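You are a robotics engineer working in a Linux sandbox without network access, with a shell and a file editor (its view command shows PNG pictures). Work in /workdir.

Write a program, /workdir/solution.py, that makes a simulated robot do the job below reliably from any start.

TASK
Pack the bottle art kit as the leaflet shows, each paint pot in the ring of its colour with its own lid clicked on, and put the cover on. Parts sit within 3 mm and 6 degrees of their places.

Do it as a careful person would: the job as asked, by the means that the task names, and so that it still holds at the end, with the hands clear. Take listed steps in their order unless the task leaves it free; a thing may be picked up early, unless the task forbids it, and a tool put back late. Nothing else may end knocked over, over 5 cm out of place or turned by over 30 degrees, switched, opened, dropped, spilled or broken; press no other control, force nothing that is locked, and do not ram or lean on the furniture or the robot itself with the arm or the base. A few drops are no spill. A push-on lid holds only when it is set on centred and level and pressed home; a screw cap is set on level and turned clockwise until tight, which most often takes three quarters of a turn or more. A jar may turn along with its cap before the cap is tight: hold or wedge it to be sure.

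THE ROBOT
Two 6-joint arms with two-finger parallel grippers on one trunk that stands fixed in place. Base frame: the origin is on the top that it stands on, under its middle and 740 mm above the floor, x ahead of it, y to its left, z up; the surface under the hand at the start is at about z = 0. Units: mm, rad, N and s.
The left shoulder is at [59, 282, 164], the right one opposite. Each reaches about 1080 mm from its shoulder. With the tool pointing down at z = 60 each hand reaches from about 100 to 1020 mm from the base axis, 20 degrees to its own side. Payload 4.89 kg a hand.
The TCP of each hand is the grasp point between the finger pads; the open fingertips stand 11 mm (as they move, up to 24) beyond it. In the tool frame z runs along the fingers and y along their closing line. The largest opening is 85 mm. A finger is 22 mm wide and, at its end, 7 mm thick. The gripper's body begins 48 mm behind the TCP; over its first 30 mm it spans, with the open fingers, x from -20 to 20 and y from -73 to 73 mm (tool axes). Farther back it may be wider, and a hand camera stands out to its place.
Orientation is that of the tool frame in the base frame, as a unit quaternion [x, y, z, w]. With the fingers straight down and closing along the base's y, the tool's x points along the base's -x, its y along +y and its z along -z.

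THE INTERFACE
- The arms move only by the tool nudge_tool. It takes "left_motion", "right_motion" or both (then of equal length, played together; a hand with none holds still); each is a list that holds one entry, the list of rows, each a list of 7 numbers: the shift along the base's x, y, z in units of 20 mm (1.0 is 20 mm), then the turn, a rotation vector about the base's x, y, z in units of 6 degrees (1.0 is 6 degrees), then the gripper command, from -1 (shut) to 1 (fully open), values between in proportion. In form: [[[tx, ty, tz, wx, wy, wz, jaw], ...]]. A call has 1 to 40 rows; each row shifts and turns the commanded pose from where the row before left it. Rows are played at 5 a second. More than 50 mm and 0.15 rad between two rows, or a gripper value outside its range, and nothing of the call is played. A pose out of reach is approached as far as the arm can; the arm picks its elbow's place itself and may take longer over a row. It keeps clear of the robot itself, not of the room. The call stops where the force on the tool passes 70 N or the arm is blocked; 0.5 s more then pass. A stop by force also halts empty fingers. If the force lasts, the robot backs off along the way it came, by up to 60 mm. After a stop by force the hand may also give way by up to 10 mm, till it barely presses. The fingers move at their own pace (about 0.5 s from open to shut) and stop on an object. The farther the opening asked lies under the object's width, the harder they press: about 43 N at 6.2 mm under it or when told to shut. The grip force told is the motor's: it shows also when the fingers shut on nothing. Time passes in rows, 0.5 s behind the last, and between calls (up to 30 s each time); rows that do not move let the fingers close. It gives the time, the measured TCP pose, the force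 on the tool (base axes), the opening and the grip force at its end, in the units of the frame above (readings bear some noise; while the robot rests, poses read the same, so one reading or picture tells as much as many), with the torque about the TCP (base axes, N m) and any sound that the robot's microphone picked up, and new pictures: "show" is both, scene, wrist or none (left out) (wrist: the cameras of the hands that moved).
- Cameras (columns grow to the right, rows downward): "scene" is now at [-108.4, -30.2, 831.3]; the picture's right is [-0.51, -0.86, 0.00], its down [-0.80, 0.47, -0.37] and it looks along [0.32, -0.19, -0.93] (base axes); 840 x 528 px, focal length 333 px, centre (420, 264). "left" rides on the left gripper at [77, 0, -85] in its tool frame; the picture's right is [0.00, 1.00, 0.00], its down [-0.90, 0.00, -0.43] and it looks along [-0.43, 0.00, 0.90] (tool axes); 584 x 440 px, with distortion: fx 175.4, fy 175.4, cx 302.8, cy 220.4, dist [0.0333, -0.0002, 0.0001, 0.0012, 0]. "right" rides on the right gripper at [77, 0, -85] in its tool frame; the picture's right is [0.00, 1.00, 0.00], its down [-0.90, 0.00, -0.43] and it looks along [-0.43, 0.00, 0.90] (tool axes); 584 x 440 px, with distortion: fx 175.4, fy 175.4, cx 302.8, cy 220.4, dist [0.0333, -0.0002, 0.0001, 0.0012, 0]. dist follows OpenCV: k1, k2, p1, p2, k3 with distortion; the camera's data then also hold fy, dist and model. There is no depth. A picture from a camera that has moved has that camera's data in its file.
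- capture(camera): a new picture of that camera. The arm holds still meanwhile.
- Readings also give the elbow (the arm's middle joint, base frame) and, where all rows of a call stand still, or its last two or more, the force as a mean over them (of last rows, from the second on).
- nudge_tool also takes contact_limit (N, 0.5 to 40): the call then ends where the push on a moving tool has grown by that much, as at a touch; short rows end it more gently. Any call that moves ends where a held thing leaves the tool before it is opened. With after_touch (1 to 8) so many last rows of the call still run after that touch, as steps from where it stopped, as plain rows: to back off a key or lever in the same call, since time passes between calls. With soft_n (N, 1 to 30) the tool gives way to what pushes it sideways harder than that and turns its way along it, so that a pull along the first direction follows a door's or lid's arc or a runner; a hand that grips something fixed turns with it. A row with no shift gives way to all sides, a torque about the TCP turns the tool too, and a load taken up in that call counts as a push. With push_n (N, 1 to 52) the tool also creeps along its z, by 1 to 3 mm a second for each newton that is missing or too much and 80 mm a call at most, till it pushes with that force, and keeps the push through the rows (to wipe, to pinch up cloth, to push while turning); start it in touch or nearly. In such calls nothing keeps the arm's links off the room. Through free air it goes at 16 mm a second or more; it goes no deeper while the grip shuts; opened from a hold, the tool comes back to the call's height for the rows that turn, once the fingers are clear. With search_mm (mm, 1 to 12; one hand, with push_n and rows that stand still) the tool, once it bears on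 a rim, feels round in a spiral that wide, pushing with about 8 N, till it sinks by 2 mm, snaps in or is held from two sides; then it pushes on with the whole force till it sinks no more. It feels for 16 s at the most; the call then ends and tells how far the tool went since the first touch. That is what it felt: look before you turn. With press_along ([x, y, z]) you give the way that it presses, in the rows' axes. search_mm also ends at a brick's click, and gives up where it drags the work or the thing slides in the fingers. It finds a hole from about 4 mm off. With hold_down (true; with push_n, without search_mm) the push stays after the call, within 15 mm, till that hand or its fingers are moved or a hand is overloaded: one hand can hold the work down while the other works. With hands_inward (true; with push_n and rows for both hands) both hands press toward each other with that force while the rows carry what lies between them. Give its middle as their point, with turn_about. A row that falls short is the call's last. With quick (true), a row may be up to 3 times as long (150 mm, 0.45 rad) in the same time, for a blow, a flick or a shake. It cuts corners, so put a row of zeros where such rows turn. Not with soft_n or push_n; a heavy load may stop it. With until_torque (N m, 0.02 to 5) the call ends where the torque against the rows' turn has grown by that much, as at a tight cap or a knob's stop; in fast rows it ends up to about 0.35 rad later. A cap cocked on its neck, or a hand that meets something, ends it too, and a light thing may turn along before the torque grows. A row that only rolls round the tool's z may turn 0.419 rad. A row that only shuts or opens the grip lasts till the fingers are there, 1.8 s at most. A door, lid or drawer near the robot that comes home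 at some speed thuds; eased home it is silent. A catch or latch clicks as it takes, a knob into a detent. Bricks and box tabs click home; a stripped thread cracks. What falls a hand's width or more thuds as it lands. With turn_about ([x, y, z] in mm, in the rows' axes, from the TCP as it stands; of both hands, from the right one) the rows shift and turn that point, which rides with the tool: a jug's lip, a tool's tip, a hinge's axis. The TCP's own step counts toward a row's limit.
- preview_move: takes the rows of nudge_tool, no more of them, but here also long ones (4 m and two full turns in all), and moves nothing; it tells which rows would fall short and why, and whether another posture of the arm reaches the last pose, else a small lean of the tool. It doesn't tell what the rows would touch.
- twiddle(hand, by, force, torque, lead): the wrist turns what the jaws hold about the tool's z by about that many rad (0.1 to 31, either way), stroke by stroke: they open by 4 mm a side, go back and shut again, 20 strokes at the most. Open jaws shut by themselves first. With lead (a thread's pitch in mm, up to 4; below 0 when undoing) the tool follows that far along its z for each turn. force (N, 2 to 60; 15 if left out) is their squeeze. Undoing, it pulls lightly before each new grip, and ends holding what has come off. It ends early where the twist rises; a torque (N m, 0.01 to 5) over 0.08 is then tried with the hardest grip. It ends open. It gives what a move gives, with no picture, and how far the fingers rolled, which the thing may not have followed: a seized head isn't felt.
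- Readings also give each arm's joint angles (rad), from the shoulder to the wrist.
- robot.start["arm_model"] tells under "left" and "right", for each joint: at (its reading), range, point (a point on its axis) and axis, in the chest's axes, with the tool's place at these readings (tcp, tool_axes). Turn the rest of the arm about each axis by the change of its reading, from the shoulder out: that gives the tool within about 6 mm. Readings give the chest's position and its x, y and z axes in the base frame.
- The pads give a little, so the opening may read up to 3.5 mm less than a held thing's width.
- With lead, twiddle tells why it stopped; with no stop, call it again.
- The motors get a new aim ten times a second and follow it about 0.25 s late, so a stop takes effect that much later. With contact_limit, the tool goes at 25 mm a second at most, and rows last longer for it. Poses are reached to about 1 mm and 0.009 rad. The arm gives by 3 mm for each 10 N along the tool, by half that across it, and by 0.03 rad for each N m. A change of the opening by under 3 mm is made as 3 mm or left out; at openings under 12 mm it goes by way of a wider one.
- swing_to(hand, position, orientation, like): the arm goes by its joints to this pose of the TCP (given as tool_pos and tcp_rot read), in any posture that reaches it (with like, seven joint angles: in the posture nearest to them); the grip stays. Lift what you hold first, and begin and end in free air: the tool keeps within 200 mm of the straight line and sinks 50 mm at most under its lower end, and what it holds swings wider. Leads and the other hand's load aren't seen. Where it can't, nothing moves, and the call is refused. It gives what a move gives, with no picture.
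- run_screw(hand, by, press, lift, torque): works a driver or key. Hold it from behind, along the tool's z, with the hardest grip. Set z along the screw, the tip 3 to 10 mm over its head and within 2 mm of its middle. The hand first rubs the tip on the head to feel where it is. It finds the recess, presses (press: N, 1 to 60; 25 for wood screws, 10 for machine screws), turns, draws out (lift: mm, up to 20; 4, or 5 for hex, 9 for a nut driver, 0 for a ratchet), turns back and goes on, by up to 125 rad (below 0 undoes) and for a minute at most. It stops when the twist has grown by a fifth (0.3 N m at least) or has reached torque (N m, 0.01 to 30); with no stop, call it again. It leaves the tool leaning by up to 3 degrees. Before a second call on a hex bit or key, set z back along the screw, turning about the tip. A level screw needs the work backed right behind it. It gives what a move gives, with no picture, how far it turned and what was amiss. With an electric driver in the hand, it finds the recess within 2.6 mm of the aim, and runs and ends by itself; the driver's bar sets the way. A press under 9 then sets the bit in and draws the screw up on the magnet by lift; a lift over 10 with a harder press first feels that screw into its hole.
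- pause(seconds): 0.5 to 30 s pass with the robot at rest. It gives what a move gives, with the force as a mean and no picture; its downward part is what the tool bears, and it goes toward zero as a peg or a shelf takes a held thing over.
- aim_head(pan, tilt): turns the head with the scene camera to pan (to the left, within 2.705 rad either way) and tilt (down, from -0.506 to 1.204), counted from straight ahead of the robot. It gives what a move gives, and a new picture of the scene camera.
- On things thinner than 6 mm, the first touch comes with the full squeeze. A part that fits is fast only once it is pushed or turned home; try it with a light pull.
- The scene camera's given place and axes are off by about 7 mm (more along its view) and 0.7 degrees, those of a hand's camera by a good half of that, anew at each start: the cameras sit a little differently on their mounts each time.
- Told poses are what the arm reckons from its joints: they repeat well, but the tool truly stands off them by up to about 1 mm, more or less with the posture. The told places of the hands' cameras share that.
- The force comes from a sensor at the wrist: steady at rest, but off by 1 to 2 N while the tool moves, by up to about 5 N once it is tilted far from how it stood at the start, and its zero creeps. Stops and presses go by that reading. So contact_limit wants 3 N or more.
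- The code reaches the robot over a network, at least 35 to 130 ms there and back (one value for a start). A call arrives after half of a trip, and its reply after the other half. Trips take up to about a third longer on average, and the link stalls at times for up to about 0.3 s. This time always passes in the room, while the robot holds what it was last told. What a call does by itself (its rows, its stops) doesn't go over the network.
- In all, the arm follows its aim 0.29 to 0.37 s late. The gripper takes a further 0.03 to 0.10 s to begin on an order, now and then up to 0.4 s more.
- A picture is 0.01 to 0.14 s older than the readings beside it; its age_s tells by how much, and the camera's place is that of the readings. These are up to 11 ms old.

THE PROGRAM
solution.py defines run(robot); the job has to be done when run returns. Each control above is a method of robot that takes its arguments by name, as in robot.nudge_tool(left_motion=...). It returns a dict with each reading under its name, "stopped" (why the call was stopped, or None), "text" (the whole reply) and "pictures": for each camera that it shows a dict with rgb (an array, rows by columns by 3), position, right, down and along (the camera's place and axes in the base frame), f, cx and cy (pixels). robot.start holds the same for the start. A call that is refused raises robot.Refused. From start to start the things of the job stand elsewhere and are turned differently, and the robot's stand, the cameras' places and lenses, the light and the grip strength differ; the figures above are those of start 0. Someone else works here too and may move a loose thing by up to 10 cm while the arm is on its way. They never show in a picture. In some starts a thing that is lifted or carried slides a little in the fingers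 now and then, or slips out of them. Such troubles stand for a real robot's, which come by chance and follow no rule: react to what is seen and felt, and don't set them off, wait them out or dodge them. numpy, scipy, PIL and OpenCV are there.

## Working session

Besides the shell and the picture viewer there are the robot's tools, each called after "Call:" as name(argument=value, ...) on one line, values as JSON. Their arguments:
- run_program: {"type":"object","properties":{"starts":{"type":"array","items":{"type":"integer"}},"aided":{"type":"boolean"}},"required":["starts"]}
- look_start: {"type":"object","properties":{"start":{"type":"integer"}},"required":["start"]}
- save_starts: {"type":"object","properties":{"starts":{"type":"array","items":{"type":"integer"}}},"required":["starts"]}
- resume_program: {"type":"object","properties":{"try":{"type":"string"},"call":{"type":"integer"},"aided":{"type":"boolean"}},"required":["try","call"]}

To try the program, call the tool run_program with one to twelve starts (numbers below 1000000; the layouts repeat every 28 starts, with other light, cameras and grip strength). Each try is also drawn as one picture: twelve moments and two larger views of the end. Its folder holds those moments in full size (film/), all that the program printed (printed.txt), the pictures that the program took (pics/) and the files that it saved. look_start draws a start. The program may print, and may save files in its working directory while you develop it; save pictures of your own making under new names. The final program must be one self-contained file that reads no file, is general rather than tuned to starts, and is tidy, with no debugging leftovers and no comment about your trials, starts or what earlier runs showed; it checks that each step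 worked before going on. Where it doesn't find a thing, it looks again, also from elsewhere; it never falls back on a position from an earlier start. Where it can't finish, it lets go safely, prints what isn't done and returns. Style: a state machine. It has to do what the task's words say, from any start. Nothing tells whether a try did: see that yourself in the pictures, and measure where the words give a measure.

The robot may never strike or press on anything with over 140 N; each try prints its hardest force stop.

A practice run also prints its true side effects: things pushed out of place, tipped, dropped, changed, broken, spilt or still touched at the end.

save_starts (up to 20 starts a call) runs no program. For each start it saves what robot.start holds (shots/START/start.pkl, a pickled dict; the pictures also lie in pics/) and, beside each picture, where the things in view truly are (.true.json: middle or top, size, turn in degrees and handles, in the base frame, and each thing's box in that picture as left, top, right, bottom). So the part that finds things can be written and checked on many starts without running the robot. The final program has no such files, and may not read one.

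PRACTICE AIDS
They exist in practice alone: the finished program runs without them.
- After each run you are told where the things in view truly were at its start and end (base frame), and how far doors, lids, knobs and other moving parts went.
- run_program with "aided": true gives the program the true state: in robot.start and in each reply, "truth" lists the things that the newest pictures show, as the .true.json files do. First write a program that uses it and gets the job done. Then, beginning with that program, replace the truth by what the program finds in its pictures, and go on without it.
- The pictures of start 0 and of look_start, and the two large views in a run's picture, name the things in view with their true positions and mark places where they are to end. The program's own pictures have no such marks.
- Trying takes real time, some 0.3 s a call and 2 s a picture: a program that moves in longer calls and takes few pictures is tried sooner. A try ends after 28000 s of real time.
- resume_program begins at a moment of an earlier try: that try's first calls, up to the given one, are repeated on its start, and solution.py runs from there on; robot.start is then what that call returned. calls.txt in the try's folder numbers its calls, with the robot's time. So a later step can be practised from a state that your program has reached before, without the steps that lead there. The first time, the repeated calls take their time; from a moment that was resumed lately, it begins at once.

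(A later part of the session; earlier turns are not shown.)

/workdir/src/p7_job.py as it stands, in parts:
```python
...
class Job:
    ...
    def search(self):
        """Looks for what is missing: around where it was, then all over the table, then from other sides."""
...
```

Call:
run_program(starts=[2018,2022,2026,2030,2034,2038,2042], aided=false)

```text
start 2018: the program ran to its end; ended at 581 s after 344 calls; force stops 0; side effects: none; picture: runs/043_start2018/film.png
truly, at the start (base frame, mm): kit case middle [262.0, -128.0, 26.0], turned -90.0 degrees; blue kit pot middle [332.0, 113.0, 24.0], turned -46.0 degrees; yellow kit pot middle [179.0, 58.0, 24.0], turned -113.0 degrees; green kit pot middle [285.0, 245.0, 24.0], turned -173.0 degrees; red kit pot middle [194.0, 283.0, 24.0], turned 140.0 degrees; white kit pot middle [83.0, 163.0, 15.0], turned 161.0 degrees; black kit pot middle [114.0, -47.0, 15.0], turned 25.0 degrees; practice bottle middle [449.0, 68.0, 19.0], turned 88.0 degrees; sponge dauber middle [382.0, -194.0, 29.0], turned 163.0 degrees; orange kit brush middle [222.0, -398.0, 24.0], turned -90.0 degrees; purple kit brush middle [272.0, -398.0, 24.0], turned -90.0 degrees; clear kit cover middle [373.0, -406.0, 45.0], turned 89.0 degrees; blue kit pot lid middle [418.0, 267.0, 14.0], turned -135.0 degrees; yellow kit pot lid middle [441.0, -84.0, 14.0], turned -25.0 degrees; green kit pot lid middle [372.0, 176.0, 14.0], turned -20.0 degrees; red kit pot lid middle [496.0, 175.0, 14.0], turned 163.0 degrees
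truly, at the end (base frame, mm): kit case middle [262.0, -128.0, 26.0], turned -90.0 degrees; blue kit pot middle [314.0, -32.0, 33.0], turned 0.0 degrees; green kit pot middle [314.0, -126.0, 33.0], turned -173.0 degrees; practice bottle middle [282.0, -217.0, 33.0], turned -90.0 degrees; sponge dauber middle [290.0, -169.0, 38.0], turned -32.0 degrees; orange kit brush middle [229.0, -132.0, 40.0], turned -90.0 degrees; purple kit brush middle [203.0, -132.0, 40.0], turned -90.0 degrees; clear kit cover middle [263.0, -127.0, 54.0], turned -90.0 degrees; blue kit pot lid middle [314.0, -32.0, 46.0], turned -89.0 degrees; yellow kit pot lid middle [314.0, -79.0, 46.0], turned 35.0 degrees; green kit pot lid middle [314.0, -126.0, 46.0], turned -156.0 degrees; red kit pot lid middle [268.0, -32.0, 46.0], turned 118.0 degrees; white kit pot lid middle [268.0, -79.0, 46.0], turned -60.0 degrees; black kit pot lid middle [268.0, -126.0, 46.0], turned -95.0 degrees; kit project board middle [337.0, -128.0, 14.0], turned -90.0 degrees; art kit leaflet middle [611.0, -140.0, 133.0], turned -90.0 degrees
The kit is packed and covered.

start 2022: the program ran to its end; ended at 609 s after 349 calls; force stops 0; side effects: none; picture: runs/043_start2022/film.png
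truly, at the start (base frame, mm): kit case middle [127.0, -168.0, 24.0], turned -2.0 degrees; blue kit pot middle [234.0, 203.0, 24.0], turned -49.0 degrees; yellow kit pot middle [187.0, 144.0, 24.0], turned -173.0 degrees; green kit pot middle [331.0, 35.0, 24.0], turned 154.0 degrees; red kit pot middle [176.0, 219.0, 24.0], turned 43.0 degrees; white kit pot middle [170.0, 324.0, 24.0], turned -66.0 degrees; black kit pot middle [328.0, 101.0, 24.0], turned 36.0 degrees; practice bottle middle [341.0, -46.0, 19.0], turned 66.0 degrees; sponge dauber middle [440.0, -167.0, 29.0], turned -150.0 degrees; orange kit brush middle [204.0, -344.0, 24.0], turned -91.0 degrees; purple kit brush middle [254.0, -346.0, 24.0], turned -91.0 degrees; clear kit cover middle [370.0, -369.0, 45.0], turned -83.0 degrees; blue kit pot lid middle [442.0, 218.0, 14.0], turned 179.0 degrees; yellow kit pot lid middle [499.0, 231.0, 14.0], turned -100.0 degrees; green kit pot lid middle [448.0, 292.0, 14.0], turned -58.0 degrees; red kit pot lid middle [356.0, 186.0, 14.0], turned 118.0 degrees
truly, at the end (base frame, mm): kit case middle [127.0, -167.0, 24.0], turned -2.0 degrees; green kit pot middle [128.0, -115.0, 31.0], turned -101.0 degrees; black kit pot middle [126.0, -161.0, 31.0], turned -129.0 degrees; practice bottle middle [218.0, -150.0, 37.0], turned -1.0 degrees; sponge dauber middle [170.0, -140.0, 39.0], turned 44.0 degrees; orange kit brush middle [131.0, -201.0, 39.0], turned -2.0 degrees; purple kit brush middle [129.0, -227.0, 39.0], turned -1.0 degrees; clear kit cover middle [126.0, -168.0, 52.0], turned -2.0 degrees; blue kit pot lid middle [32.0, -113.0, 38.0], turned -108.0 degrees; yellow kit pot lid middle [80.0, -114.0, 41.0], turned -27.0 degrees;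 green kit pot lid middle [127.0, -115.0, 44.0], turned -149.0 degrees; red kit pot lid middle [32.0, -159.0, 38.0], turned 86.0 degrees; white kit pot lid middle [79.0, -161.0, 41.0], turned -62.0 degrees; black kit pot lid middle [126.0, -161.0, 44.0], turned 8.0 degrees; kit project board middle [326.0, -78.0, 14.0], turned -91.0 degrees
The kit is packed and covered.

start 2026: the program ran to its end; ended at 672 s after 374 calls; force stops 0; side effects: none; picture: runs/043_start2026/film.png
truly, at the start (base frame, mm): kit case middle [225.0, -113.0, 26.0], turned 173.0 degrees; blue kit pot middle [251.0, 303.0, 24.0], turned -113.0 degrees; yellow kit pot middle [221.0, 152.0, 24.0], turned 105.0 degrees; green kit pot middle [307.0, 229.0, 24.0], turned 8.0 degrees; red kit pot middle [170.0, 98.0, 24.0], turned -130.0 degrees; white kit pot middle [76.0, 65.0, 15.0], turned -33.0 degrees; black kit pot middle [341.0, 38.0, 24.0], turned -167.0 degrees; practice bottle middle [432.0, -43.0, 19.0], turned -138.0 degrees; sponge dauber middle [419.0, -184.0, 29.0], turned 26.0 degrees; orange kit brush middle [222.0, -348.0, 24.0], turned -90.0 degrees; purple kit brush middle [272.0, -348.0, 24.0], turned -90.0 degrees; clear kit cover middle [480.0, -451.0, 42.0], turned -155.0 degrees; blue kit pot lid middle [516.0, 175.0, 11.0], turned 104.0 degrees; yellow kit pot lid middle [394.0, 321.0, 14.0], turned -41.0 degrees; green kit pot lid middle [457.0, 330.0, 14.0], turned -39.0 degrees; red kit pot lid middle [397.0, 60.0, 14.0], turned 98.0 degrees
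truly, at the end (base frame, mm): kit case middle [225.0, -113.0, 26.0], turned 173.0 degrees; green kit pot middle [221.0, -163.0, 33.0], turned -103.0 degrees; black kit pot middle [226.0, -118.0, 33.0], turned -23.0 degrees; practice bottle middle [133.0, -121.0, 33.0], turned 173.0 degrees; sponge dauber middle [181.0, -136.0, 38.0], turned 169.0 degrees; orange kit brush middle [226.0, -78.0, 40.0], turned 173.0 degrees; purple kit brush middle [229.0, -52.0, 40.0], turned 173.0 degrees; clear kit cover middle [225.0, -113.0, 54.0], turned 173.0 degrees; blue kit pot lid middle [314.0, -175.0, 46.0], turned 114.0 degrees; yellow kit pot lid middle [268.0, -170.0, 46.0], turned 9.0 degrees; green kit pot lid middle [221.0, -163.0, 46.0], turned 146.0 degrees; red kit pot lid middle [320.0, -130.0, 46.0], turned 49.0 degrees; white kit pot lid middle [273.0, -123.0, 46.0], turned 99.0 degrees; black kit pot lid middle [226.0, -118.0, 46.0], turned -21.0 degrees; kit project board middle [337.0, -78.0, 14.0], turned -90.0 degrees; art kit leaflet middle [608.0, -78.0, 133.0], turned -90.0 degrees
Setback: the load has moved in the fingers.
The kit is packed and covered.

start 2030: the program ran to its end; ended at 599 s after 336 calls; force stops 0; side effects: none; picture: runs/043_start2030/film.png
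truly, at the start (base frame, mm): kit case middle [166.0, -158.0, 26.0], turned 88.0 degrees; blue kit pot middle [263.0, 124.0, 24.0], turned 90.0 degrees; yellow kit pot middle [200.0, 26.0, 24.0], turned 101.0 degrees; green kit pot middle [299.0, 13.0, 24.0], turned 150.0 degrees; red kit pot middle [173.0, 134.0, 24.0], turned 10.0 degrees; white kit pot middle [180.0, 221.0, 24.0], turned 42.0 degrees; black kit pot middle [244.0, 209.0, 24.0], turned 82.0 degrees; practice bottle middle [434.0, -15.0, 19.0], turned 98.0 degrees; sponge dauber middle [420.0, -355.0, 29.0], turned -163.0 degrees; orange kit brush middle [222.0, -448.0, 24.0], turned -90.0 degrees; purple kit brush middle [272.0, -448.0, 24.0], turned -90.0 degrees; clear kit cover middle [490.0, -515.0, 45.0], turned -5.0 degrees; blue kit pot lid middle [440.0, 75.0, 14.0], turned 58.0 degrees; yellow kit pot lid middle [397.0, -161.0, 14.0], turned -108.0 degrees; green kit pot lid middle [404.0, -93.0, 14.0], turned 35.0 degrees; red kit pot lid middle [512.0, 102.0, 12.0], turned 39.0 degrees
truly, at the end (base frame, mm): kit case middle [165.0, -157.0, 26.0], turned 88.0 degrees; green kit pot middle [112.0, -156.0, 27.0], turned -19.0 degrees; practice bottle middle [146.0, -66.0, 30.0], turned 88.0 degrees; sponge dauber middle [137.0, -114.0, 35.0], turned 105.0 degrees; orange kit brush middle [196.0, -154.0, 43.0], turned 88.0 degrees; purple kit brush middle [222.0, -155.0, 46.0], turned 88.0 degrees; clear kit cover middle [161.0, -157.0, 53.0], turned 88.0 degrees; blue kit pot lid middle [108.0, -249.0, 39.0], turned -109.0 degrees; yellow kit pot lid middle [110.0, -202.0, 40.0], turned -155.0 degrees; green kit pot lid middle [111.0, -156.0, 40.0], turned -58.0 degrees; red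 kit pot lid middle [153.0, -252.0, 44.0], turned -85.0 degrees; white kit pot lid middle [156.0, -205.0, 45.0], turned 0.0 degrees; black kit pot lid middle [158.0, -157.0, 45.0], turned -106.0 degrees; kit project board middle [337.0, -178.0, 14.0], turned -90.0 degrees
The kit is packed and covered.

start 2034: the program ran to its end; ended at 691 s after 398 calls; force stops 0; side effects: none; picture: runs/043_start2034/film.png
truly, at the start (base frame, mm): kit case middle [218.0, -169.0, 26.0], turned 180.0 degrees; blue kit pot middle [258.0, 59.0, 24.0], turned 126.0 degrees; yellow kit pot middle [135.0, 65.0, 15.0], turned 25.0 degrees; green kit pot middle [304.0, 197.0, 24.0], turned 139.0 degrees; red kit pot middle [214.0, 137.0, 24.0], turned 158.0 degrees; white kit pot middle [137.0, -10.0, 14.0], turned -86.0 degrees; black kit pot middle [333.0, 65.0, 24.0], turned 96.0 degrees; practice bottle middle [454.0, -118.0, 19.0], turned -171.0 degrees; sponge dauber middle [378.0, -258.0, 29.0], turned -135.0 degrees; orange kit brush middle [222.0, -447.0, 24.0], turned -90.0 degrees; purple kit brush middle [273.0, -447.0, 24.0], turned -90.0 degrees; clear kit cover middle [417.0, -458.0, 45.0], turned -90.0 degrees; blue kit pot lid middle [512.0, 168.0, 12.0], turned 58.0 degrees; yellow kit pot lid middle [467.0, 36.0, 14.0], turned 174.0 degrees; green kit pot lid middle [379.0, -76.0, 14.0], turned -68.0 degrees; red kit pot lid middle [457.0, -34.0, 14.0], turned 144.0 degrees
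truly, at the end (base frame, mm): kit case middle [219.0, -169.0, 26.0], turned 180.0 degrees; blue kit pot middle [314.0, -220.0, 33.0], turned 156.0 degrees; green kit pot middle [220.0, -220.0, 33.0], turned 46.0 degrees; black kit pot middle [220.0, -174.0, 33.0], turned -129.0 degrees; practice bottle middle [129.0, -189.0, 33.0], turned -179.0 degrees; sponge dauber middle [177.0, -197.0, 38.0], turned 14.0 degrees; orange kit brush middle [214.0, -134.0, 40.0], turned -180.0 degrees; purple kit brush middle [213.0, -109.0, 40.0], turned -180.0 degrees; clear kit cover middle [218.0, -169.0, 54.0], turned -180.0 degrees; blue kit pot lid middle [314.0, -220.0, 46.0], turned 22.0 degrees; yellow kit pot lid middle [267.0, -220.0, 46.0], turned 84.0 degrees; green kit pot lid middle [220.0, -220.0, 46.0], turned 156.0 degrees; red kit pot lid middle [314.0, -174.0, 46.0], turned 40.0 degrees; white kit pot lid middle [267.0, -173.0, 46.0], turned -123.0 degrees; black kit pot lid middle [220.0, -174.0, 46.0], turned -145.0 degrees; kit project board middle [337.0, -178.0, 14.0], turned -90.0 degrees
Setback: the fingers did not close on the yellow pot.
Setback: the sponge dauber has shifted between the fingers.
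The kit is packed and covered.

start 2038: the program ran to its end; ended at 697 s after 374 calls; force stops 0; side effects: none; picture: runs/043_start2038/film.png
truly, at the start (base frame, mm): kit case middle [160.0, -211.0, 26.0], turned 7.0 degrees; blue kit pot middle [303.0, 203.0, 24.0], turned -118.0 degrees; yellow kit pot middle [223.0, 91.0, 24.0], turned -51.0 degrees; green kit pot middle [236.0, 195.0, 24.0], turned 114.0 degrees; red kit pot middle [37.0, 115.0, 15.0], turned 70.0 degrees; white kit pot middle [135.0, 91.0, 14.0], turned 89.0 degrees; black kit pot middle [333.0, -6.0, 24.0], turned 59.0 degrees; practice bottle middle [441.0, -175.0, 19.0], turned -126.0 degrees; sponge dauber middle [415.0, -280.0, 29.0], turned 82.0 degrees; clear kit cover middle [449.0, -533.0, 45.0], turned -27.0 degrees; blue kit pot lid middle [354.0, 189.0, 14.0], turned 4.0 degrees; yellow kit pot lid middle [488.0, 216.0, 14.0], turned 76.0 degrees; green kit pot lid middle [411.0, 132.0, 14.0], turned -30.0 degrees; red kit pot lid middle [465.0, 146.0, 14.0], turned -160.0 degrees; white kit pot lid middle [468.0, -58.0, 14.0], turned 46.0 degrees; black kit pot lid middle [390.0, -61.0, 14.0], turned 34.0 degrees
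truly, at the end (base frame, mm): kit case middle [169.0, -195.0, 26.0], turned 5.0 degrees; blue kit pot middle [70.0, -151.0, 26.0], turned -67.0 degrees; green kit pot middle [163.0, -143.0, 33.0], turned -155.0 degrees; black kit pot middle [167.0, -189.0, 33.0], turned -73.0 degrees; practice bottle middle [256.0, -167.0, 39.0], turned 5.0 degrees; sponge dauber middle [207.0, -163.0, 41.0], turned 11.0 degrees; orange kit brush middle [175.0, -228.0, 41.0], turned 5.0 degrees; purple kit brush middle [178.0, -254.0, 41.0], turned 5.0 degrees; clear kit cover middle [167.0, -194.0, 54.0], turned 5.0 degrees; blue kit pot lid middle [69.0, -151.0, 39.0], turned 69.0 degrees; yellow kit pot lid middle [116.0, -147.0, 42.0], turned 141.0 degrees; green kit pot lid middle [162.0, -143.0, 46.0], turned -146.0 degrees; red kit pot lid middle [73.0, -196.0, 39.0], turned -5.0 degrees; white kit pot lid middle [120.0, -193.0, 42.0], turned -40.0 degrees; black kit pot lid middle [166.0, -189.0, 46.0], turned -96.0 degrees; kit project board middle [337.0, -178.0, 14.0], turned -90.0 degrees
The kit is packed and covered.

start 2042: the program ran to its end; ended at 542 s after 334 calls; force stops 0; side effects: none; picture: runs/043_start2042/film.png
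truly, at the start (base frame, mm): kit case middle [190.0, -164.0, 26.0], turned -1.0 degrees; blue kit pot middle [239.0, 223.0, 24.0], turned -2.0 degrees; yellow kit pot middle [90.0, 58.0, 15.0], turned 149.0 degrees; green kit pot middle [284.0, 277.0, 24.0], turned 134.0 degrees; red kit pot middle [216.0, 127.0, 24.0], turned 139.0 degrees; white kit pot middle [181.0, 187.0, 24.0], turned -104.0 degrees; black kit pot middle [277.0, 127.0, 24.0], turned 29.0 degrees; practice bottle middle [490.0, 235.0, 19.0], turned 178.0 degrees; sponge dauber middle [456.0, -170.0, 29.0], turned -82.0 degrees; orange kit brush middle [222.0, -347.0, 24.0], turned -90.0 degrees; purple kit brush middle [272.0, -347.0, 24.0], turned -90.0 degrees; clear kit cover middle [417.0, -358.0, 45.0], turned -90.0 degrees; blue kit pot lid middle [469.0, 94.0, 14.0], turned 105.0 degrees; yellow kit pot lid middle [357.0, 266.0, 14.0], turned -140.0 degrees; green kit pot lid middle [472.0, -30.0, 14.0], turned -2.0 degrees; red kit pot lid middle [419.0, -15.0, 14.0], turned 176.0 degrees
truly, at the end (base frame, mm): kit case middle [191.0, -163.0, 26.0], turned -1.0 degrees; green kit pot middle [192.0, -112.0, 33.0], turned -138.0 degrees; black kit pot middle [191.0, -158.0, 33.0], turned -168.0 degrees; practice bottle middle [282.0, -145.0, 33.0], turned -2.0 degrees; sponge dauber middle [234.0, -136.0, 38.0], turned 52.0 degrees; orange kit brush middle [195.0, -198.0, 40.0], turned -1.0 degrees; purple kit brush middle [194.0, -224.0, 40.0], turned -1.0 degrees; clear kit cover middle [191.0, -163.0, 54.0], turned -1.0 degrees; blue kit pot lid middle [98.0, -110.0, 46.0], turned -104.0 degrees; yellow kit pot lid middle [145.0, -111.0, 46.0], turned -141.0 degrees; green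 kit pot lid middle [192.0, -112.0, 46.0], turned 27.0 degrees; red kit pot lid middle [97.0, -156.0, 46.0], turned -169.0 degrees; white kit pot lid middle [144.0, -157.0, 46.0], turned -72.0 degrees; black kit pot lid middle [191.0, -158.0, 46.0], turned 55.0 degrees; kit project board middle [337.0, -78.0, 14.0], turned -90.0 degrees; art kit leaflet middle [618.0, -79.0, 133.0], turned -92.0 degrees
The kit is packed and covered.
```

View /workdir/runs/043_start2030/film.png

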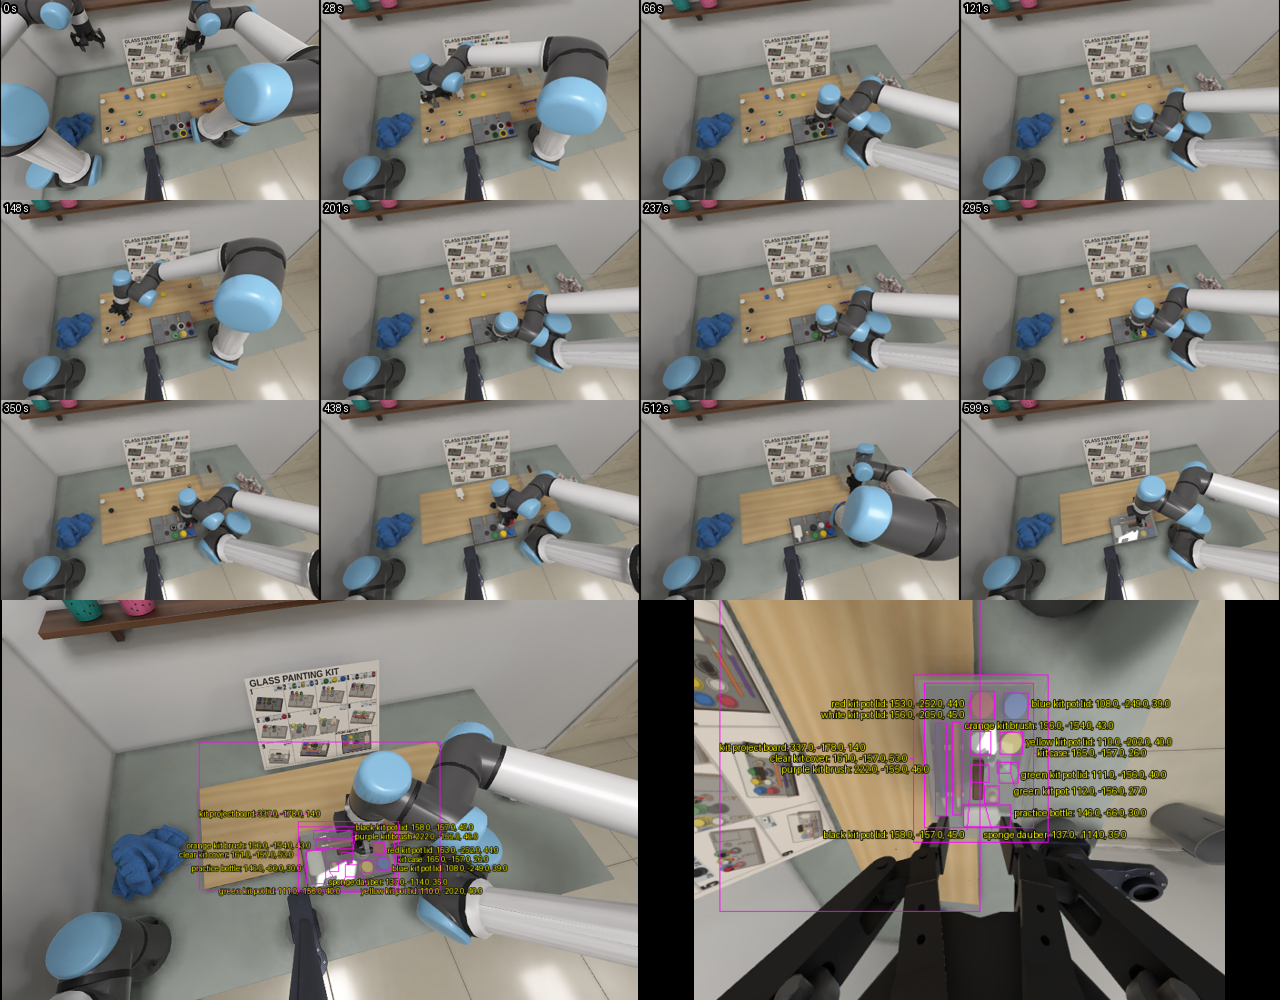

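```bash
cd /workdir && cat > t69.py <<'EOF'
import glob,re,collections
C=collections.defaultdict(list)
for f in sorted(glob.glob('runs/0[2-4]*/log.txt')):
    if int(f[5:8])<24: continue
    s=int(re.search(r'start(\d+)',f)[1])
    ts=re.findall(r'  check .* T\[(-?\d+), (-?\d+), (\d+)\] y(-?\d+) t(\d+)$',open(f).read(),re.M)
    ts=[t for t in ts if 22<int(t[2])<32]
    if ts: C[s%28].append((ts[0],ts[-1],max(int(t[4]) for t in ts)))
for k in sorted(C):
    if max(x[2] for x in C[k])>0: print(k,[f"{a[0]},{a[1]} y{a[3]} t{a[4]}->{b[4]} max{m}" for a,b,m in C[k]])
EOF
python3 t69.py; grep -n "^def plan_slide" -B22 -A42 src/p3_plan.py
```

```text
6 ['127,-168 y-2 t4->4 max4', '127,-168 y-2 t4->4 max4', '127,-168 y-2 t4->4 max4', '127,-168 y-2 t4->4 max4', '127,-168 y-2 t4->4 max4']
11 ['154,-140 y-177 t4->4 max4', '154,-140 y-177 t4->4 max4', '154,-140 y-177 t4->4 max4', '154,-140 y-177 t4->4 max4', '154,-140 y-177 t4->4 max4', '154,-140 y-177 t4->4 max4']
14 ['166,-158 y88 t0->6 max6', '166,-158 y88 t0->6 max6', '166,-158 y88 t0->6 max6', '166,-158 y88 t0->6 max6']
22 ['181,-210 y7 t0->0 max0', '171,-209 y6 t0->0 max4', '163,-208 y6 t4->4 max4', '159,-194 y6 t4->4 max4', '160,-194 y6 t4->4 max4']
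23 ['167,-201 y-8 t4->4 max4', '167,-201 y-8 t4->4 max4', '167,-201 y-8 t4->4 max4']
243-    return np.array(tools), np.array([abs(lean) for _, lean in ways])
244-
245-
246-def plan_presses(world, part, tool_now):
247-    """Poses in which the shut fingers bear on the middle of the part's top, best first."""
248-    up = world.case.pose[:3, 2]
249-    top = part.middle() + up * ((carry(part.pose, part.kind.skin) - part.middle()) @ up).max()
250-    tools, leans = finger_poses(world, top, (0, 12, -12, 24, -24, 36, -36), edge=11)
251-    cost = rate_columns(world.space(part), tools, up, (0, 8, 30, LOOK_HEIGHT), 0)
252-    cost += angle_of(tools @ inverse(tool_now)) / DEG / 10 + leans / 4
253-    return [tools[i] for i in np.argsort(cost) if np.isfinite(cost[i])]
254-
255-
256-def plan_drags(world, step, tool_now):
257-    """Poses in which the shut fingers stand in the case's middle well and can go on by `step`, best first."""
258-    tools, leans = finger_poses(world, carry(world.case.pose, (*WELLS['black'], -7.5)), (0, 8, -8, 16, -16))
259-    room = np.min([world.space().arm_room(shift(way) @ tools, 0)
260-                   for way in (0 * Z, step, LOOK_HEIGHT * Z, step + LOOK_HEIGHT * Z)], 0)
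261-    cost = 3 * shortfall(room, 15) + angle_of(tools @ inverse(tool_now)) / DEG / 60 + leans / 4
262-    return [tools[i] for i in np.argsort(cost) if room[i] > 0]
263-
264-
265:def plan_slide(world):
266-    """How to slide the case, if at all, so that the hand has room to pack it, better with some to spare."""
267-    def has_room(step):
268-        bare = World()
269-        bare.board, bare.fixtures, bare.surveyed = world.board, world.fixtures, True
270-        bare.case.pose = shift(step) @ world.case.pose
271-        return all(any(Transfer(bare, part).places(inverse(grasp))
272-                       for grasp, _, _ in part.kind.grasps[::24 if part.kind in (POT, LID) else 3])
273-                   for part in bare.parts[::-1] if part.kind is not DAUBER)
274-
275-    others = [solid for part in world.parts if not part.packed for solid in part.solids()] + world.racks
276-    outline = carry(world.case.pose, np.vstack([solid.skin(8) for solid in CASE_BODY]))
277-    steps = [carry(turn(angle * DEG * Z), length * X) for length in (20, 30, 40)
278-             for angle in (0, 30, -30, 60, -60, 90, -90)]
279-    steps = [step for step in steps if min(solid.distance(outline + step).min() for solid in others) > 6]
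280-    inward = (-X, unit((SHOULDER - world.case.pose[:3, 3]) * (1, 1, 0)))
281-    for spare, step in itertools.product((14, 7, 0), [0 * X] + steps):
282-        if all(has_room(0.8 * step + spare * way) for way in inward):
283-            return step if step.any() else None
284-    return None
285-
286-
287-def plan_route(space, start, goal, opening, load=None, margin=12.0):
288-    """Legs (end pose, extra turns) from start to goal, as low and direct as the room allows, or None."""
289-    ends = space.hand_room(np.array([start, goal]), opening, load)
290-    slack = min(space.arm_room(np.array([start, goal]), opening, load).min(), 0) - 0.5
291-
292-    def clear(tools, wanted):
293-        return (space.arm_room(tools, opening, load).min() >= slack
294-                and space.hand_room(tools, opening, load).min() >= wanted
295-                and np.abs(np.diff(joints_for(tools), axis=0)).max() < 0.4)
296-
297-    def across(a, b, wanted):
298-        return next(((b, extra) for extra in (0, 1, -1) if clear(blend(a, b, extra), wanted)), None)
299-
300-    def stations(a, b):
301-        for (x, y), share in itertools.product(((330, -150), (260, 60), (400, -330), (380, 120), (300, -560)),
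302-                                               (0.5, 0.0, 1.0)):
303-            for extra in (0, 1, -1):
304-                tools = blend(a, b, extra)
305-                station = tools[int(share * (len(tools) - 1))].copy()
306-                station[:3, 3] = x, y, max(a[2, 3], b[2, 3])
307-                yield station
```

Call:
run_program(starts=[2019,2023,2027,2031,2035,2039,2043], aided=false)

```text
start 2019: the program ran to its end; ended at 569 s after 348 calls; force stops 0; side effects: none; picture: runs/044_start2019/film.png
truly, at the start (base frame, mm): kit case middle [217.0, -45.0, 26.0], turned -8.0 degrees; blue kit pot middle [297.0, 207.0, 24.0], turned -132.0 degrees; yellow kit pot middle [46.0, 121.0, 15.0], turned 74.0 degrees; green kit pot middle [304.0, 307.0, 24.0], turned 85.0 degrees; red kit pot middle [222.0, 242.0, 24.0], turned -90.0 degrees; white kit pot middle [169.0, 167.0, 24.0], turned -76.0 degrees; black kit pot middle [224.0, 187.0, 24.0], turned 35.0 degrees; practice bottle middle [431.0, -48.0, 19.0], turned -5.0 degrees; sponge dauber middle [355.0, -170.0, 29.0], turned -180.0 degrees; orange kit brush middle [222.0, -348.0, 24.0], turned -90.0 degrees; purple kit brush middle [272.0, -348.0, 24.0], turned -90.0 degrees; clear kit cover middle [417.0, -358.0, 45.0], turned -90.0 degrees; blue kit pot lid middle [388.0, 177.0, 14.0], turned -94.0 degrees; yellow kit pot lid middle [455.0, 246.0, 14.0], turned 134.0 degrees; green kit pot lid middle [430.0, 301.0, 14.0], turned -5.0 degrees; red kit pot lid middle [479.0, 83.0, 14.0], turned 176.0 degrees
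truly, at the end (base frame, mm): kit case middle [218.0, -44.0, 26.0], turned -8.0 degrees; practice bottle middle [310.0, -38.0, 33.0], turned -8.0 degrees; sponge dauber middle [263.0, -23.0, 38.0], turned 37.0 degrees; orange kit brush middle [218.0, -79.0, 40.0], turned -8.0 degrees; purple kit brush middle [213.0, -105.0, 40.0], turned -8.0 degrees; clear kit cover middle [218.0, -44.0, 54.0], turned -8.0 degrees; blue kit pot lid middle [132.0, 21.0, 46.0], turned 33.0 degrees; yellow kit pot lid middle [178.0, 14.0, 46.0], turned 156.0 degrees; green kit pot lid middle [224.0, 7.0, 46.0], turned -137.0 degrees; red kit pot lid middle [125.0, -25.0, 46.0], turned -11.0 degrees; white kit pot lid middle [171.0, -32.0, 46.0], turned 5.0 degrees; black kit pot lid middle [218.0, -39.0, 46.0], turned 19.0 degrees; kit project board middle [337.0, -78.0, 14.0], turned -90.0 degrees; art kit leaflet middle [616.0, -107.0, 133.0], turned -92.0 degrees
Setback: the white lid has shifted between the fingers.
The kit is packed and covered.

start 2023: the program ran to its end; ended at 578 s after 333 calls; force stops 0; side effects: none; picture: runs/044_start2023/film.png
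truly, at the start (base frame, mm): kit case middle [181.0, -153.0, 26.0], turned -180.0 degrees; blue kit pot middle [246.0, 231.0, 24.0], turned 54.0 degrees; yellow kit pot middle [196.0, 118.0, 24.0], turned -11.0 degrees; green kit pot middle [279.0, 296.0, 24.0], turned 141.0 degrees; red kit pot middle [41.0, 238.0, 15.0], turned -156.0 degrees; white kit pot middle [86.0, 122.0, 15.0], turned -88.0 degrees; black kit pot middle [287.0, 112.0, 24.0], turned -90.0 degrees; practice bottle middle [511.0, 208.0, 19.0], turned -119.0 degrees; sponge dauber middle [471.0, -193.0, 29.0], turned -163.0 degrees; orange kit brush middle [222.0, -348.0, 24.0], turned -90.0 degrees; purple kit brush middle [272.0, -348.0, 24.0], turned -90.0 degrees; clear kit cover middle [463.0, -411.0, 45.0], turned -10.0 degrees; blue kit pot lid middle [445.0, 1.0, 14.0], turned -63.0 degrees; yellow kit pot lid middle [394.0, 269.0, 14.0], turned 87.0 degrees; green kit pot lid middle [387.0, 182.0, 14.0], turned 71.0 degrees; red kit pot lid middle [461.0, 57.0, 14.0], turned 27.0 degrees
truly, at the end (base frame, mm): kit case middle [181.0, -153.0, 26.0], turned -180.0 degrees; practice bottle middle [92.0, -173.0, 33.0], turned 180.0 degrees; sponge dauber middle [140.0, -180.0, 38.0], turned -12.0 degrees; orange kit brush middle [178.0, -118.0, 40.0], turned -180.0 degrees; purple kit brush middle [177.0, -92.0, 40.0], turned 180.0 degrees; clear kit cover middle [182.0, -153.0, 54.0], turned -180.0 degrees; blue kit pot lid middle [278.0, -203.0, 46.0], turned -18.0 degrees; yellow kit pot lid middle [230.0, -204.0, 46.0], turned 147.0 degrees; green kit pot lid middle [183.0, -203.0, 46.0], turned -93.0 degrees; red kit pot lid middle [277.0, -157.0, 46.0], turned 57.0 degrees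; white kit pot lid middle [230.0, -157.0, 46.0], turned 31.0 degrees; black kit pot lid middle [183.0, -157.0, 46.0], turned 38.0 degrees; kit project board middle [337.0, -78.0, 14.0], turned -90.0 degrees; art kit leaflet middle [610.0, -82.0, 133.0], turned -89.0 degrees
The kit is packed and covered.

start 2027: the program ran to its end; ended at 676 s after 388 calls; force stops 0; side effects: none; picture: runs/044_start2027/film.png
truly, at the start (base frame, mm): kit case middle [154.0, -140.0, 25.0], turned -177.0 degrees; blue kit pot middle [225.0, 9.0, 24.0], turned 42.0 degrees; yellow kit pot middle [115.0, 103.0, 15.0], turned 138.0 degrees; green kit pot middle [287.0, 62.0, 24.0], turned -112.0 degrees; red kit pot middle [148.0, 70.0, 14.0], turned 90.0 degrees; white kit pot middle [185.0, 213.0, 24.0], turned -137.0 degrees; black kit pot middle [288.0, 2.0, 24.0], turned 113.0 degrees; practice bottle middle [407.0, 6.0, 19.0], turned 12.0 degrees; sponge dauber middle [329.0, -140.0, 29.0], turned 149.0 degrees; orange kit brush middle [222.0, -348.0, 24.0], turned -90.0 degrees; purple kit brush middle [272.0, -348.0, 24.0], turned -90.0 degrees; clear kit cover middle [417.0, -358.0, 45.0], turned -90.0 degrees; blue kit pot lid middle [357.0, 205.0, 14.0], turned 176.0 degrees; yellow kit pot lid middle [502.0, 193.0, 14.0], turned 36.0 degrees; green kit pot lid middle [476.0, 266.0, 14.0], turned 60.0 degrees; red kit pot lid middle [451.0, 95.0, 14.0], turned 14.0 degrees
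truly, at the end (base frame, mm): kit case middle [57.0, -159.0, 22.0], turned -176.0 degrees; green kit pot middle [60.0, -210.0, 29.0], turned 179.0 degrees; practice bottle middle [-32.0, -186.0, 25.0], turned -176.0 degrees; sponge dauber middle [17.0, -190.0, 32.0], turned -56.0 degrees; orange kit brush middle [49.0, -125.0, 35.0], turned -176.0 degrees; purple kit brush middle [47.0, -99.0, 35.0], turned -176.0 degrees; clear kit cover middle [55.0, -160.0, 50.0], turned -176.0 degrees; blue kit pot lid middle [155.0, -203.0, 45.0], turned 60.0 degrees; yellow kit pot lid middle [107.0, -206.0, 44.0], turned 10.0 degrees; green kit pot lid middle [60.0, -210.0, 42.0], turned -160.0 degrees; red kit pot lid middle [151.0, -157.0, 45.0], turned -73.0 degrees; white kit pot lid middle [104.0, -160.0, 43.0], turned 31.0 degrees; black kit pot lid middle [57.0, -163.0, 42.0], turned 165.0 degrees; kit project board middle [337.0, -78.0, 14.0], turned -90.0 degrees
Setback: the case is not where it was.
The kit is packed and covered.

start 2031: the program ran to its end; ended at 622 s after 347 calls; force stops 0; side effects: none; picture: runs/044_start2031/film.png
truly, at the start (base frame, mm): kit case middle [262.0, -78.0, 26.0], turned -90.0 degrees; blue kit pot middle [129.0, -2.0, 15.0], turned -126.0 degrees; yellow kit pot middle [202.0, 308.0, 24.0], turned 151.0 degrees; green kit pot middle [271.0, 292.0, 24.0], turned -62.0 degrees; red kit pot middle [59.0, 111.0, 15.0], turned -66.0 degrees; white kit pot middle [114.0, 134.0, 15.0], turned -89.0 degrees; black kit pot middle [287.0, 112.0, 24.0], turned -90.0 degrees; practice bottle middle [412.0, 39.0, 19.0], turned 69.0 degrees; sponge dauber middle [478.0, -266.0, 29.0], turned 107.0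 degrees; orange kit brush middle [222.0, -348.0, 24.0], turned -90.0 degrees; purple kit brush middle [272.0, -348.0, 24.0], turned -90.0 degrees; clear kit cover middle [463.0, -397.0, 45.0], turned 175.0 degrees; blue kit pot lid middle [513.0, 188.0, 12.0], turned 165.0 degrees; yellow kit pot lid middle [350.0, 156.0, 14.0], turned 159.0 degrees; green kit pot lid middle [438.0, 176.0, 14.0], turned 21.0 degrees; red kit pot lid middle [422.0, 112.0, 14.0], turned -90.0 degrees
truly, at the end (base frame, mm): kit case middle [262.0, -78.0, 26.0], turned -90.0 degrees; green kit pot middle [314.0, -76.0, 33.0], turned -72.0 degrees; black kit pot middle [268.0, -77.0, 33.0], turned 104.0 degrees; practice bottle middle [282.0, -168.0, 33.0], turned -90.0 degrees; sponge dauber middle [291.0, -119.0, 38.0], turned 2.0 degrees; orange kit brush middle [228.0, -82.0, 40.0], turned -90.0 degrees; purple kit brush middle [202.0, -82.0, 40.0], turned -90.0 degrees; clear kit cover middle [263.0, -77.0, 54.0], turned -90.0 degrees; blue kit pot lid middle [314.0, 18.0, 46.0], turned -117.0 degrees; yellow kit pot lid middle [314.0, -29.0, 46.0], turned -155.0 degrees; green kit pot lid middle [314.0, -76.0, 46.0], turned -104.0 degrees; red kit pot lid middle [267.0, 17.0, 46.0], turned -135.0 degrees; white kit pot lid middle [268.0, -29.0, 46.0], turned -92.0 degrees; black kit pot lid middle [268.0, -77.0, 46.0], turned 172.0 degrees; kit project board middle [337.0, -78.0, 14.0], turned -90.0 degrees; art kit leaflet middle [611.0, -77.0, 133.0], turned -89.0 degrees
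Setback: the load has moved in the fingers.
The kit is packed and covered.

start 2035: the program ran to its end; ended at 667 s after 369 calls; force stops 0; side effects: none; picture: runs/044_start2035/film.png
truly, at the start (base frame, mm): kit case middle [207.0, -123.0, 26.0], turned 177.0 degrees; blue kit pot middle [241.0, 70.0, 24.0], turned -67.0 degrees; yellow kit pot middle [217.0, 211.0, 24.0], turned 37.0 degrees; green kit pot middle [269.0, 148.0, 24.0], turned -48.0 degrees; red kit pot middle [135.0, 136.0, 14.0], turned 90.0 degrees; white kit pot middle [139.0, 201.0, 14.0], turned 90.0 degrees; black kit pot middle [309.0, 34.0, 24.0], turned -112.0 degrees; practice bottle middle [441.0, -101.0, 19.0], turned -59.0 degrees; sponge dauber middle [471.0, -171.0, 29.0], turned -176.0 degrees; orange kit brush middle [222.0, -398.0, 24.0], turned -90.0 degrees; purple kit brush middle [272.0, -398.0, 24.0], turned -90.0 degrees; clear kit cover middle [417.0, -408.0, 45.0], turned -90.0 degrees; blue kit pot lid middle [523.0, 125.0, 5.0], turned 80.0 degrees; yellow kit pot lid middle [467.0, 59.0, 14.0], turned -168.0 degrees; green kit pot lid middle [492.0, 206.0, 14.0], turned -157.0 degrees; red kit pot lid middle [400.0, 16.0, 14.0], turned -173.0 degrees
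truly, at the end (base frame, mm): kit case middle [207.0, -123.0, 26.0], turned 177.0 degrees; green kit pot middle [205.0, -173.0, 33.0], turned -157.0 degrees; black kit pot middle [209.0, -127.0, 33.0], turned 34.0 degrees; practice bottle middle [117.0, -138.0, 33.0], turned 177.0 degrees; sponge dauber middle [164.0, -148.0, 38.0], turned -30.0 degrees; orange kit brush middle [206.0, -88.0, 40.0], turned 176.0 degrees; purple kit brush middle [207.0, -62.0, 40.0], turned 177.0 degrees; clear kit cover middle [207.0, -123.0, 54.0], turned 177.0 degrees; blue kit pot lid middle [300.0, -179.0, 46.0], turned 46.0 degrees; yellow kit pot lid middle [253.0, -176.0, 46.0], turned 98.0 degrees; green kit pot lid middle [205.0, -173.0, 46.0], turned 50.0 degrees; red kit pot lid middle [303.0, -133.0, 46.0], turned 93.0 degrees; white kit pot lid middle [256.0, -130.0, 46.0], turned -24.0 degrees; black kit pot lid middle [209.0, -127.0, 46.0], turned -163.0 degrees; kit project board middle [337.0, -128.0, 14.0], turned -90.0 degrees; art kit leaflet middle [614.0, -168.0, 133.0], turned -91.0 degrees
The kit is packed and covered.

start 2039: the program ran to its end; ended at 623 s after 337 calls; force stops 0; side effects: none; picture: runs/044_start2039/film.png
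truly, at the start (base frame, mm): kit case middle [167.0, -201.0, 26.0], turned -8.0 degrees; blue kit pot middle [299.0, 5.0, 24.0], turned -105.0 degrees; yellow kit pot middle [67.0, 47.0, 15.0], turned 171.0 degrees; green kit pot middle [247.0, 210.0, 24.0], turned 23.0 degrees; red kit pot middle [178.0, 34.0, 24.0], turned 9.0 degrees; white kit pot middle [60.0, 121.0, 15.0], turned -151.0 degrees; black kit pot middle [112.0, -67.0, 15.0], turned 88.0 degrees; practice bottle middle [422.0, -118.0, 19.0], turned -82.0 degrees; sponge dauber middle [411.0, -273.0, 29.0], turned -118.0 degrees; orange kit brush middle [222.0, -448.0, 24.0], turned -90.0 degrees; purple kit brush middle [272.0, -448.0, 24.0], turned -90.0 degrees; clear kit cover middle [407.0, -477.0, 45.0], turned 90.0 degrees; blue kit pot lid middle [475.0, 85.0, 14.0], turned -79.0 degrees; yellow kit pot lid middle [468.0, 144.0, 14.0], turned -159.0 degrees; green kit pot lid middle [386.0, 223.0, 14.0], turned 16.0 degrees; red kit pot lid middle [377.0, 93.0, 14.0], turned -162.0 degrees
truly, at the end (base frame, mm): kit case middle [167.0, -200.0, 26.0], turned -8.0 degrees; blue kit pot middle [80.0, -136.0, 27.0], turned -113.0 degrees; practice bottle middle [258.0, -192.0, 39.0], turned -7.0 degrees; sponge dauber middle [211.0, -179.0, 41.0], turned 69.0 degrees; orange kit brush middle [166.0, -235.0, 40.0], turned -8.0 degrees; purple kit brush middle [162.0, -260.0, 40.0], turned -8.0 degrees; clear kit cover middle [166.0, -200.0, 54.0], turned 172.0 degrees; blue kit pot lid middle [80.0, -136.0, 40.0], turned -41.0 degrees; yellow kit pot lid middle [126.0, -143.0, 43.0], turned -47.0 degrees; green kit pot lid middle [172.0, -149.0, 46.0], turned -112.0 degrees; red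 kit pot lid middle [73.0, -182.0, 39.0], turned 159.0 degrees; white kit pot lid middle [120.0, -188.0, 43.0], turned -129.0 degrees; black kit pot lid middle [166.0, -194.0, 46.0], turned 125.0 degrees; kit project board middle [337.0, -178.0, 14.0], turned -90.0 degrees
The kit is packed and covered.

start 2043: the program ran to its end; ended at 622 s after 358 calls; force stops 0; side effects: none; picture: runs/044_start2043/film.png
truly, at the start (base frame, mm): kit case middle [262.0, -78.0, 26.0], turned -90.0 degrees; blue kit pot middle [302.0, 189.0, 24.0], turned -57.0 degrees; yellow kit pot middle [28.0, 80.0, 15.0], turned -63.0 degrees; green kit pot middle [243.0, 83.0, 24.0], turned 78.0 degrees; red kit pot middle [222.0, 272.0, 24.0], turned 107.0 degrees; black kit pot middle [307.0, 92.0, 24.0], turned 175.0 degrees; practice bottle middle [389.0, 45.0, 19.0], turned -1.0 degrees; sponge dauber middle [421.0, -273.0, 29.0], turned 42.0 degrees; orange kit brush middle [222.0, -348.0, 24.0], turned -90.0 degrees; purple kit brush middle [272.0, -348.0, 24.0], turned -90.0 degrees; clear kit cover middle [442.0, -407.0, 45.0], turned 178.0 degrees; blue kit pot lid middle [359.0, 299.0, 14.0], turned -63.0 degrees; yellow kit pot lid middle [493.0, 255.0, 14.0], turned 80.0 degrees; green kit pot lid middle [456.0, 313.0, 14.0], turned 101.0 degrees; red kit pot lid middle [452.0, 74.0, 14.0], turned 169.0 degrees; white kit pot lid middle [405.0, 192.0, 14.0], turned 138.0 degrees
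truly, at the end (base frame, mm): kit case middle [262.0, -78.0, 26.0], turned -90.0 degrees; blue kit pot middle [313.0, 17.0, 33.0], turned -13.0 degrees; green kit pot middle [314.0, -77.0, 33.0], turned 79.0 degrees; red kit pot middle [267.0, 18.0, 33.0], turned 47.0 degrees; black kit pot middle [268.0, -76.0, 33.0], turned 26.0 degrees; practice bottle middle [283.0, -168.0, 33.0], turned -90.0 degrees; sponge dauber middle [290.0, -120.0, 38.0], turned -137.0 degrees; orange kit brush middle [229.0, -82.0, 40.0], turned -90.0 degrees; purple kit brush middle [203.0, -82.0, 40.0], turned -90.0 degrees; clear kit cover middle [263.0, -78.0, 54.0], turned -90.0 degrees; blue kit pot lid middle [313.0, 17.0, 46.0], turned -18.0 degrees; yellow kit pot lid middle [314.0, -29.0, 46.0], turned 125.0 degrees; green kit pot lid middle [314.0, -77.0, 46.0], turned -33.0 degrees; red kit pot lid middle [267.0, 18.0, 46.0], turned 154.0 degrees; white kit pot lid middle [267.0, -29.0, 46.0], turned 33.0 degrees; black kit pot lid middle [268.0, -76.0, 46.0], turned 19.0 degrees
Setback: the white pot has shifted between the fingers.
The kit is packed and covered.
```

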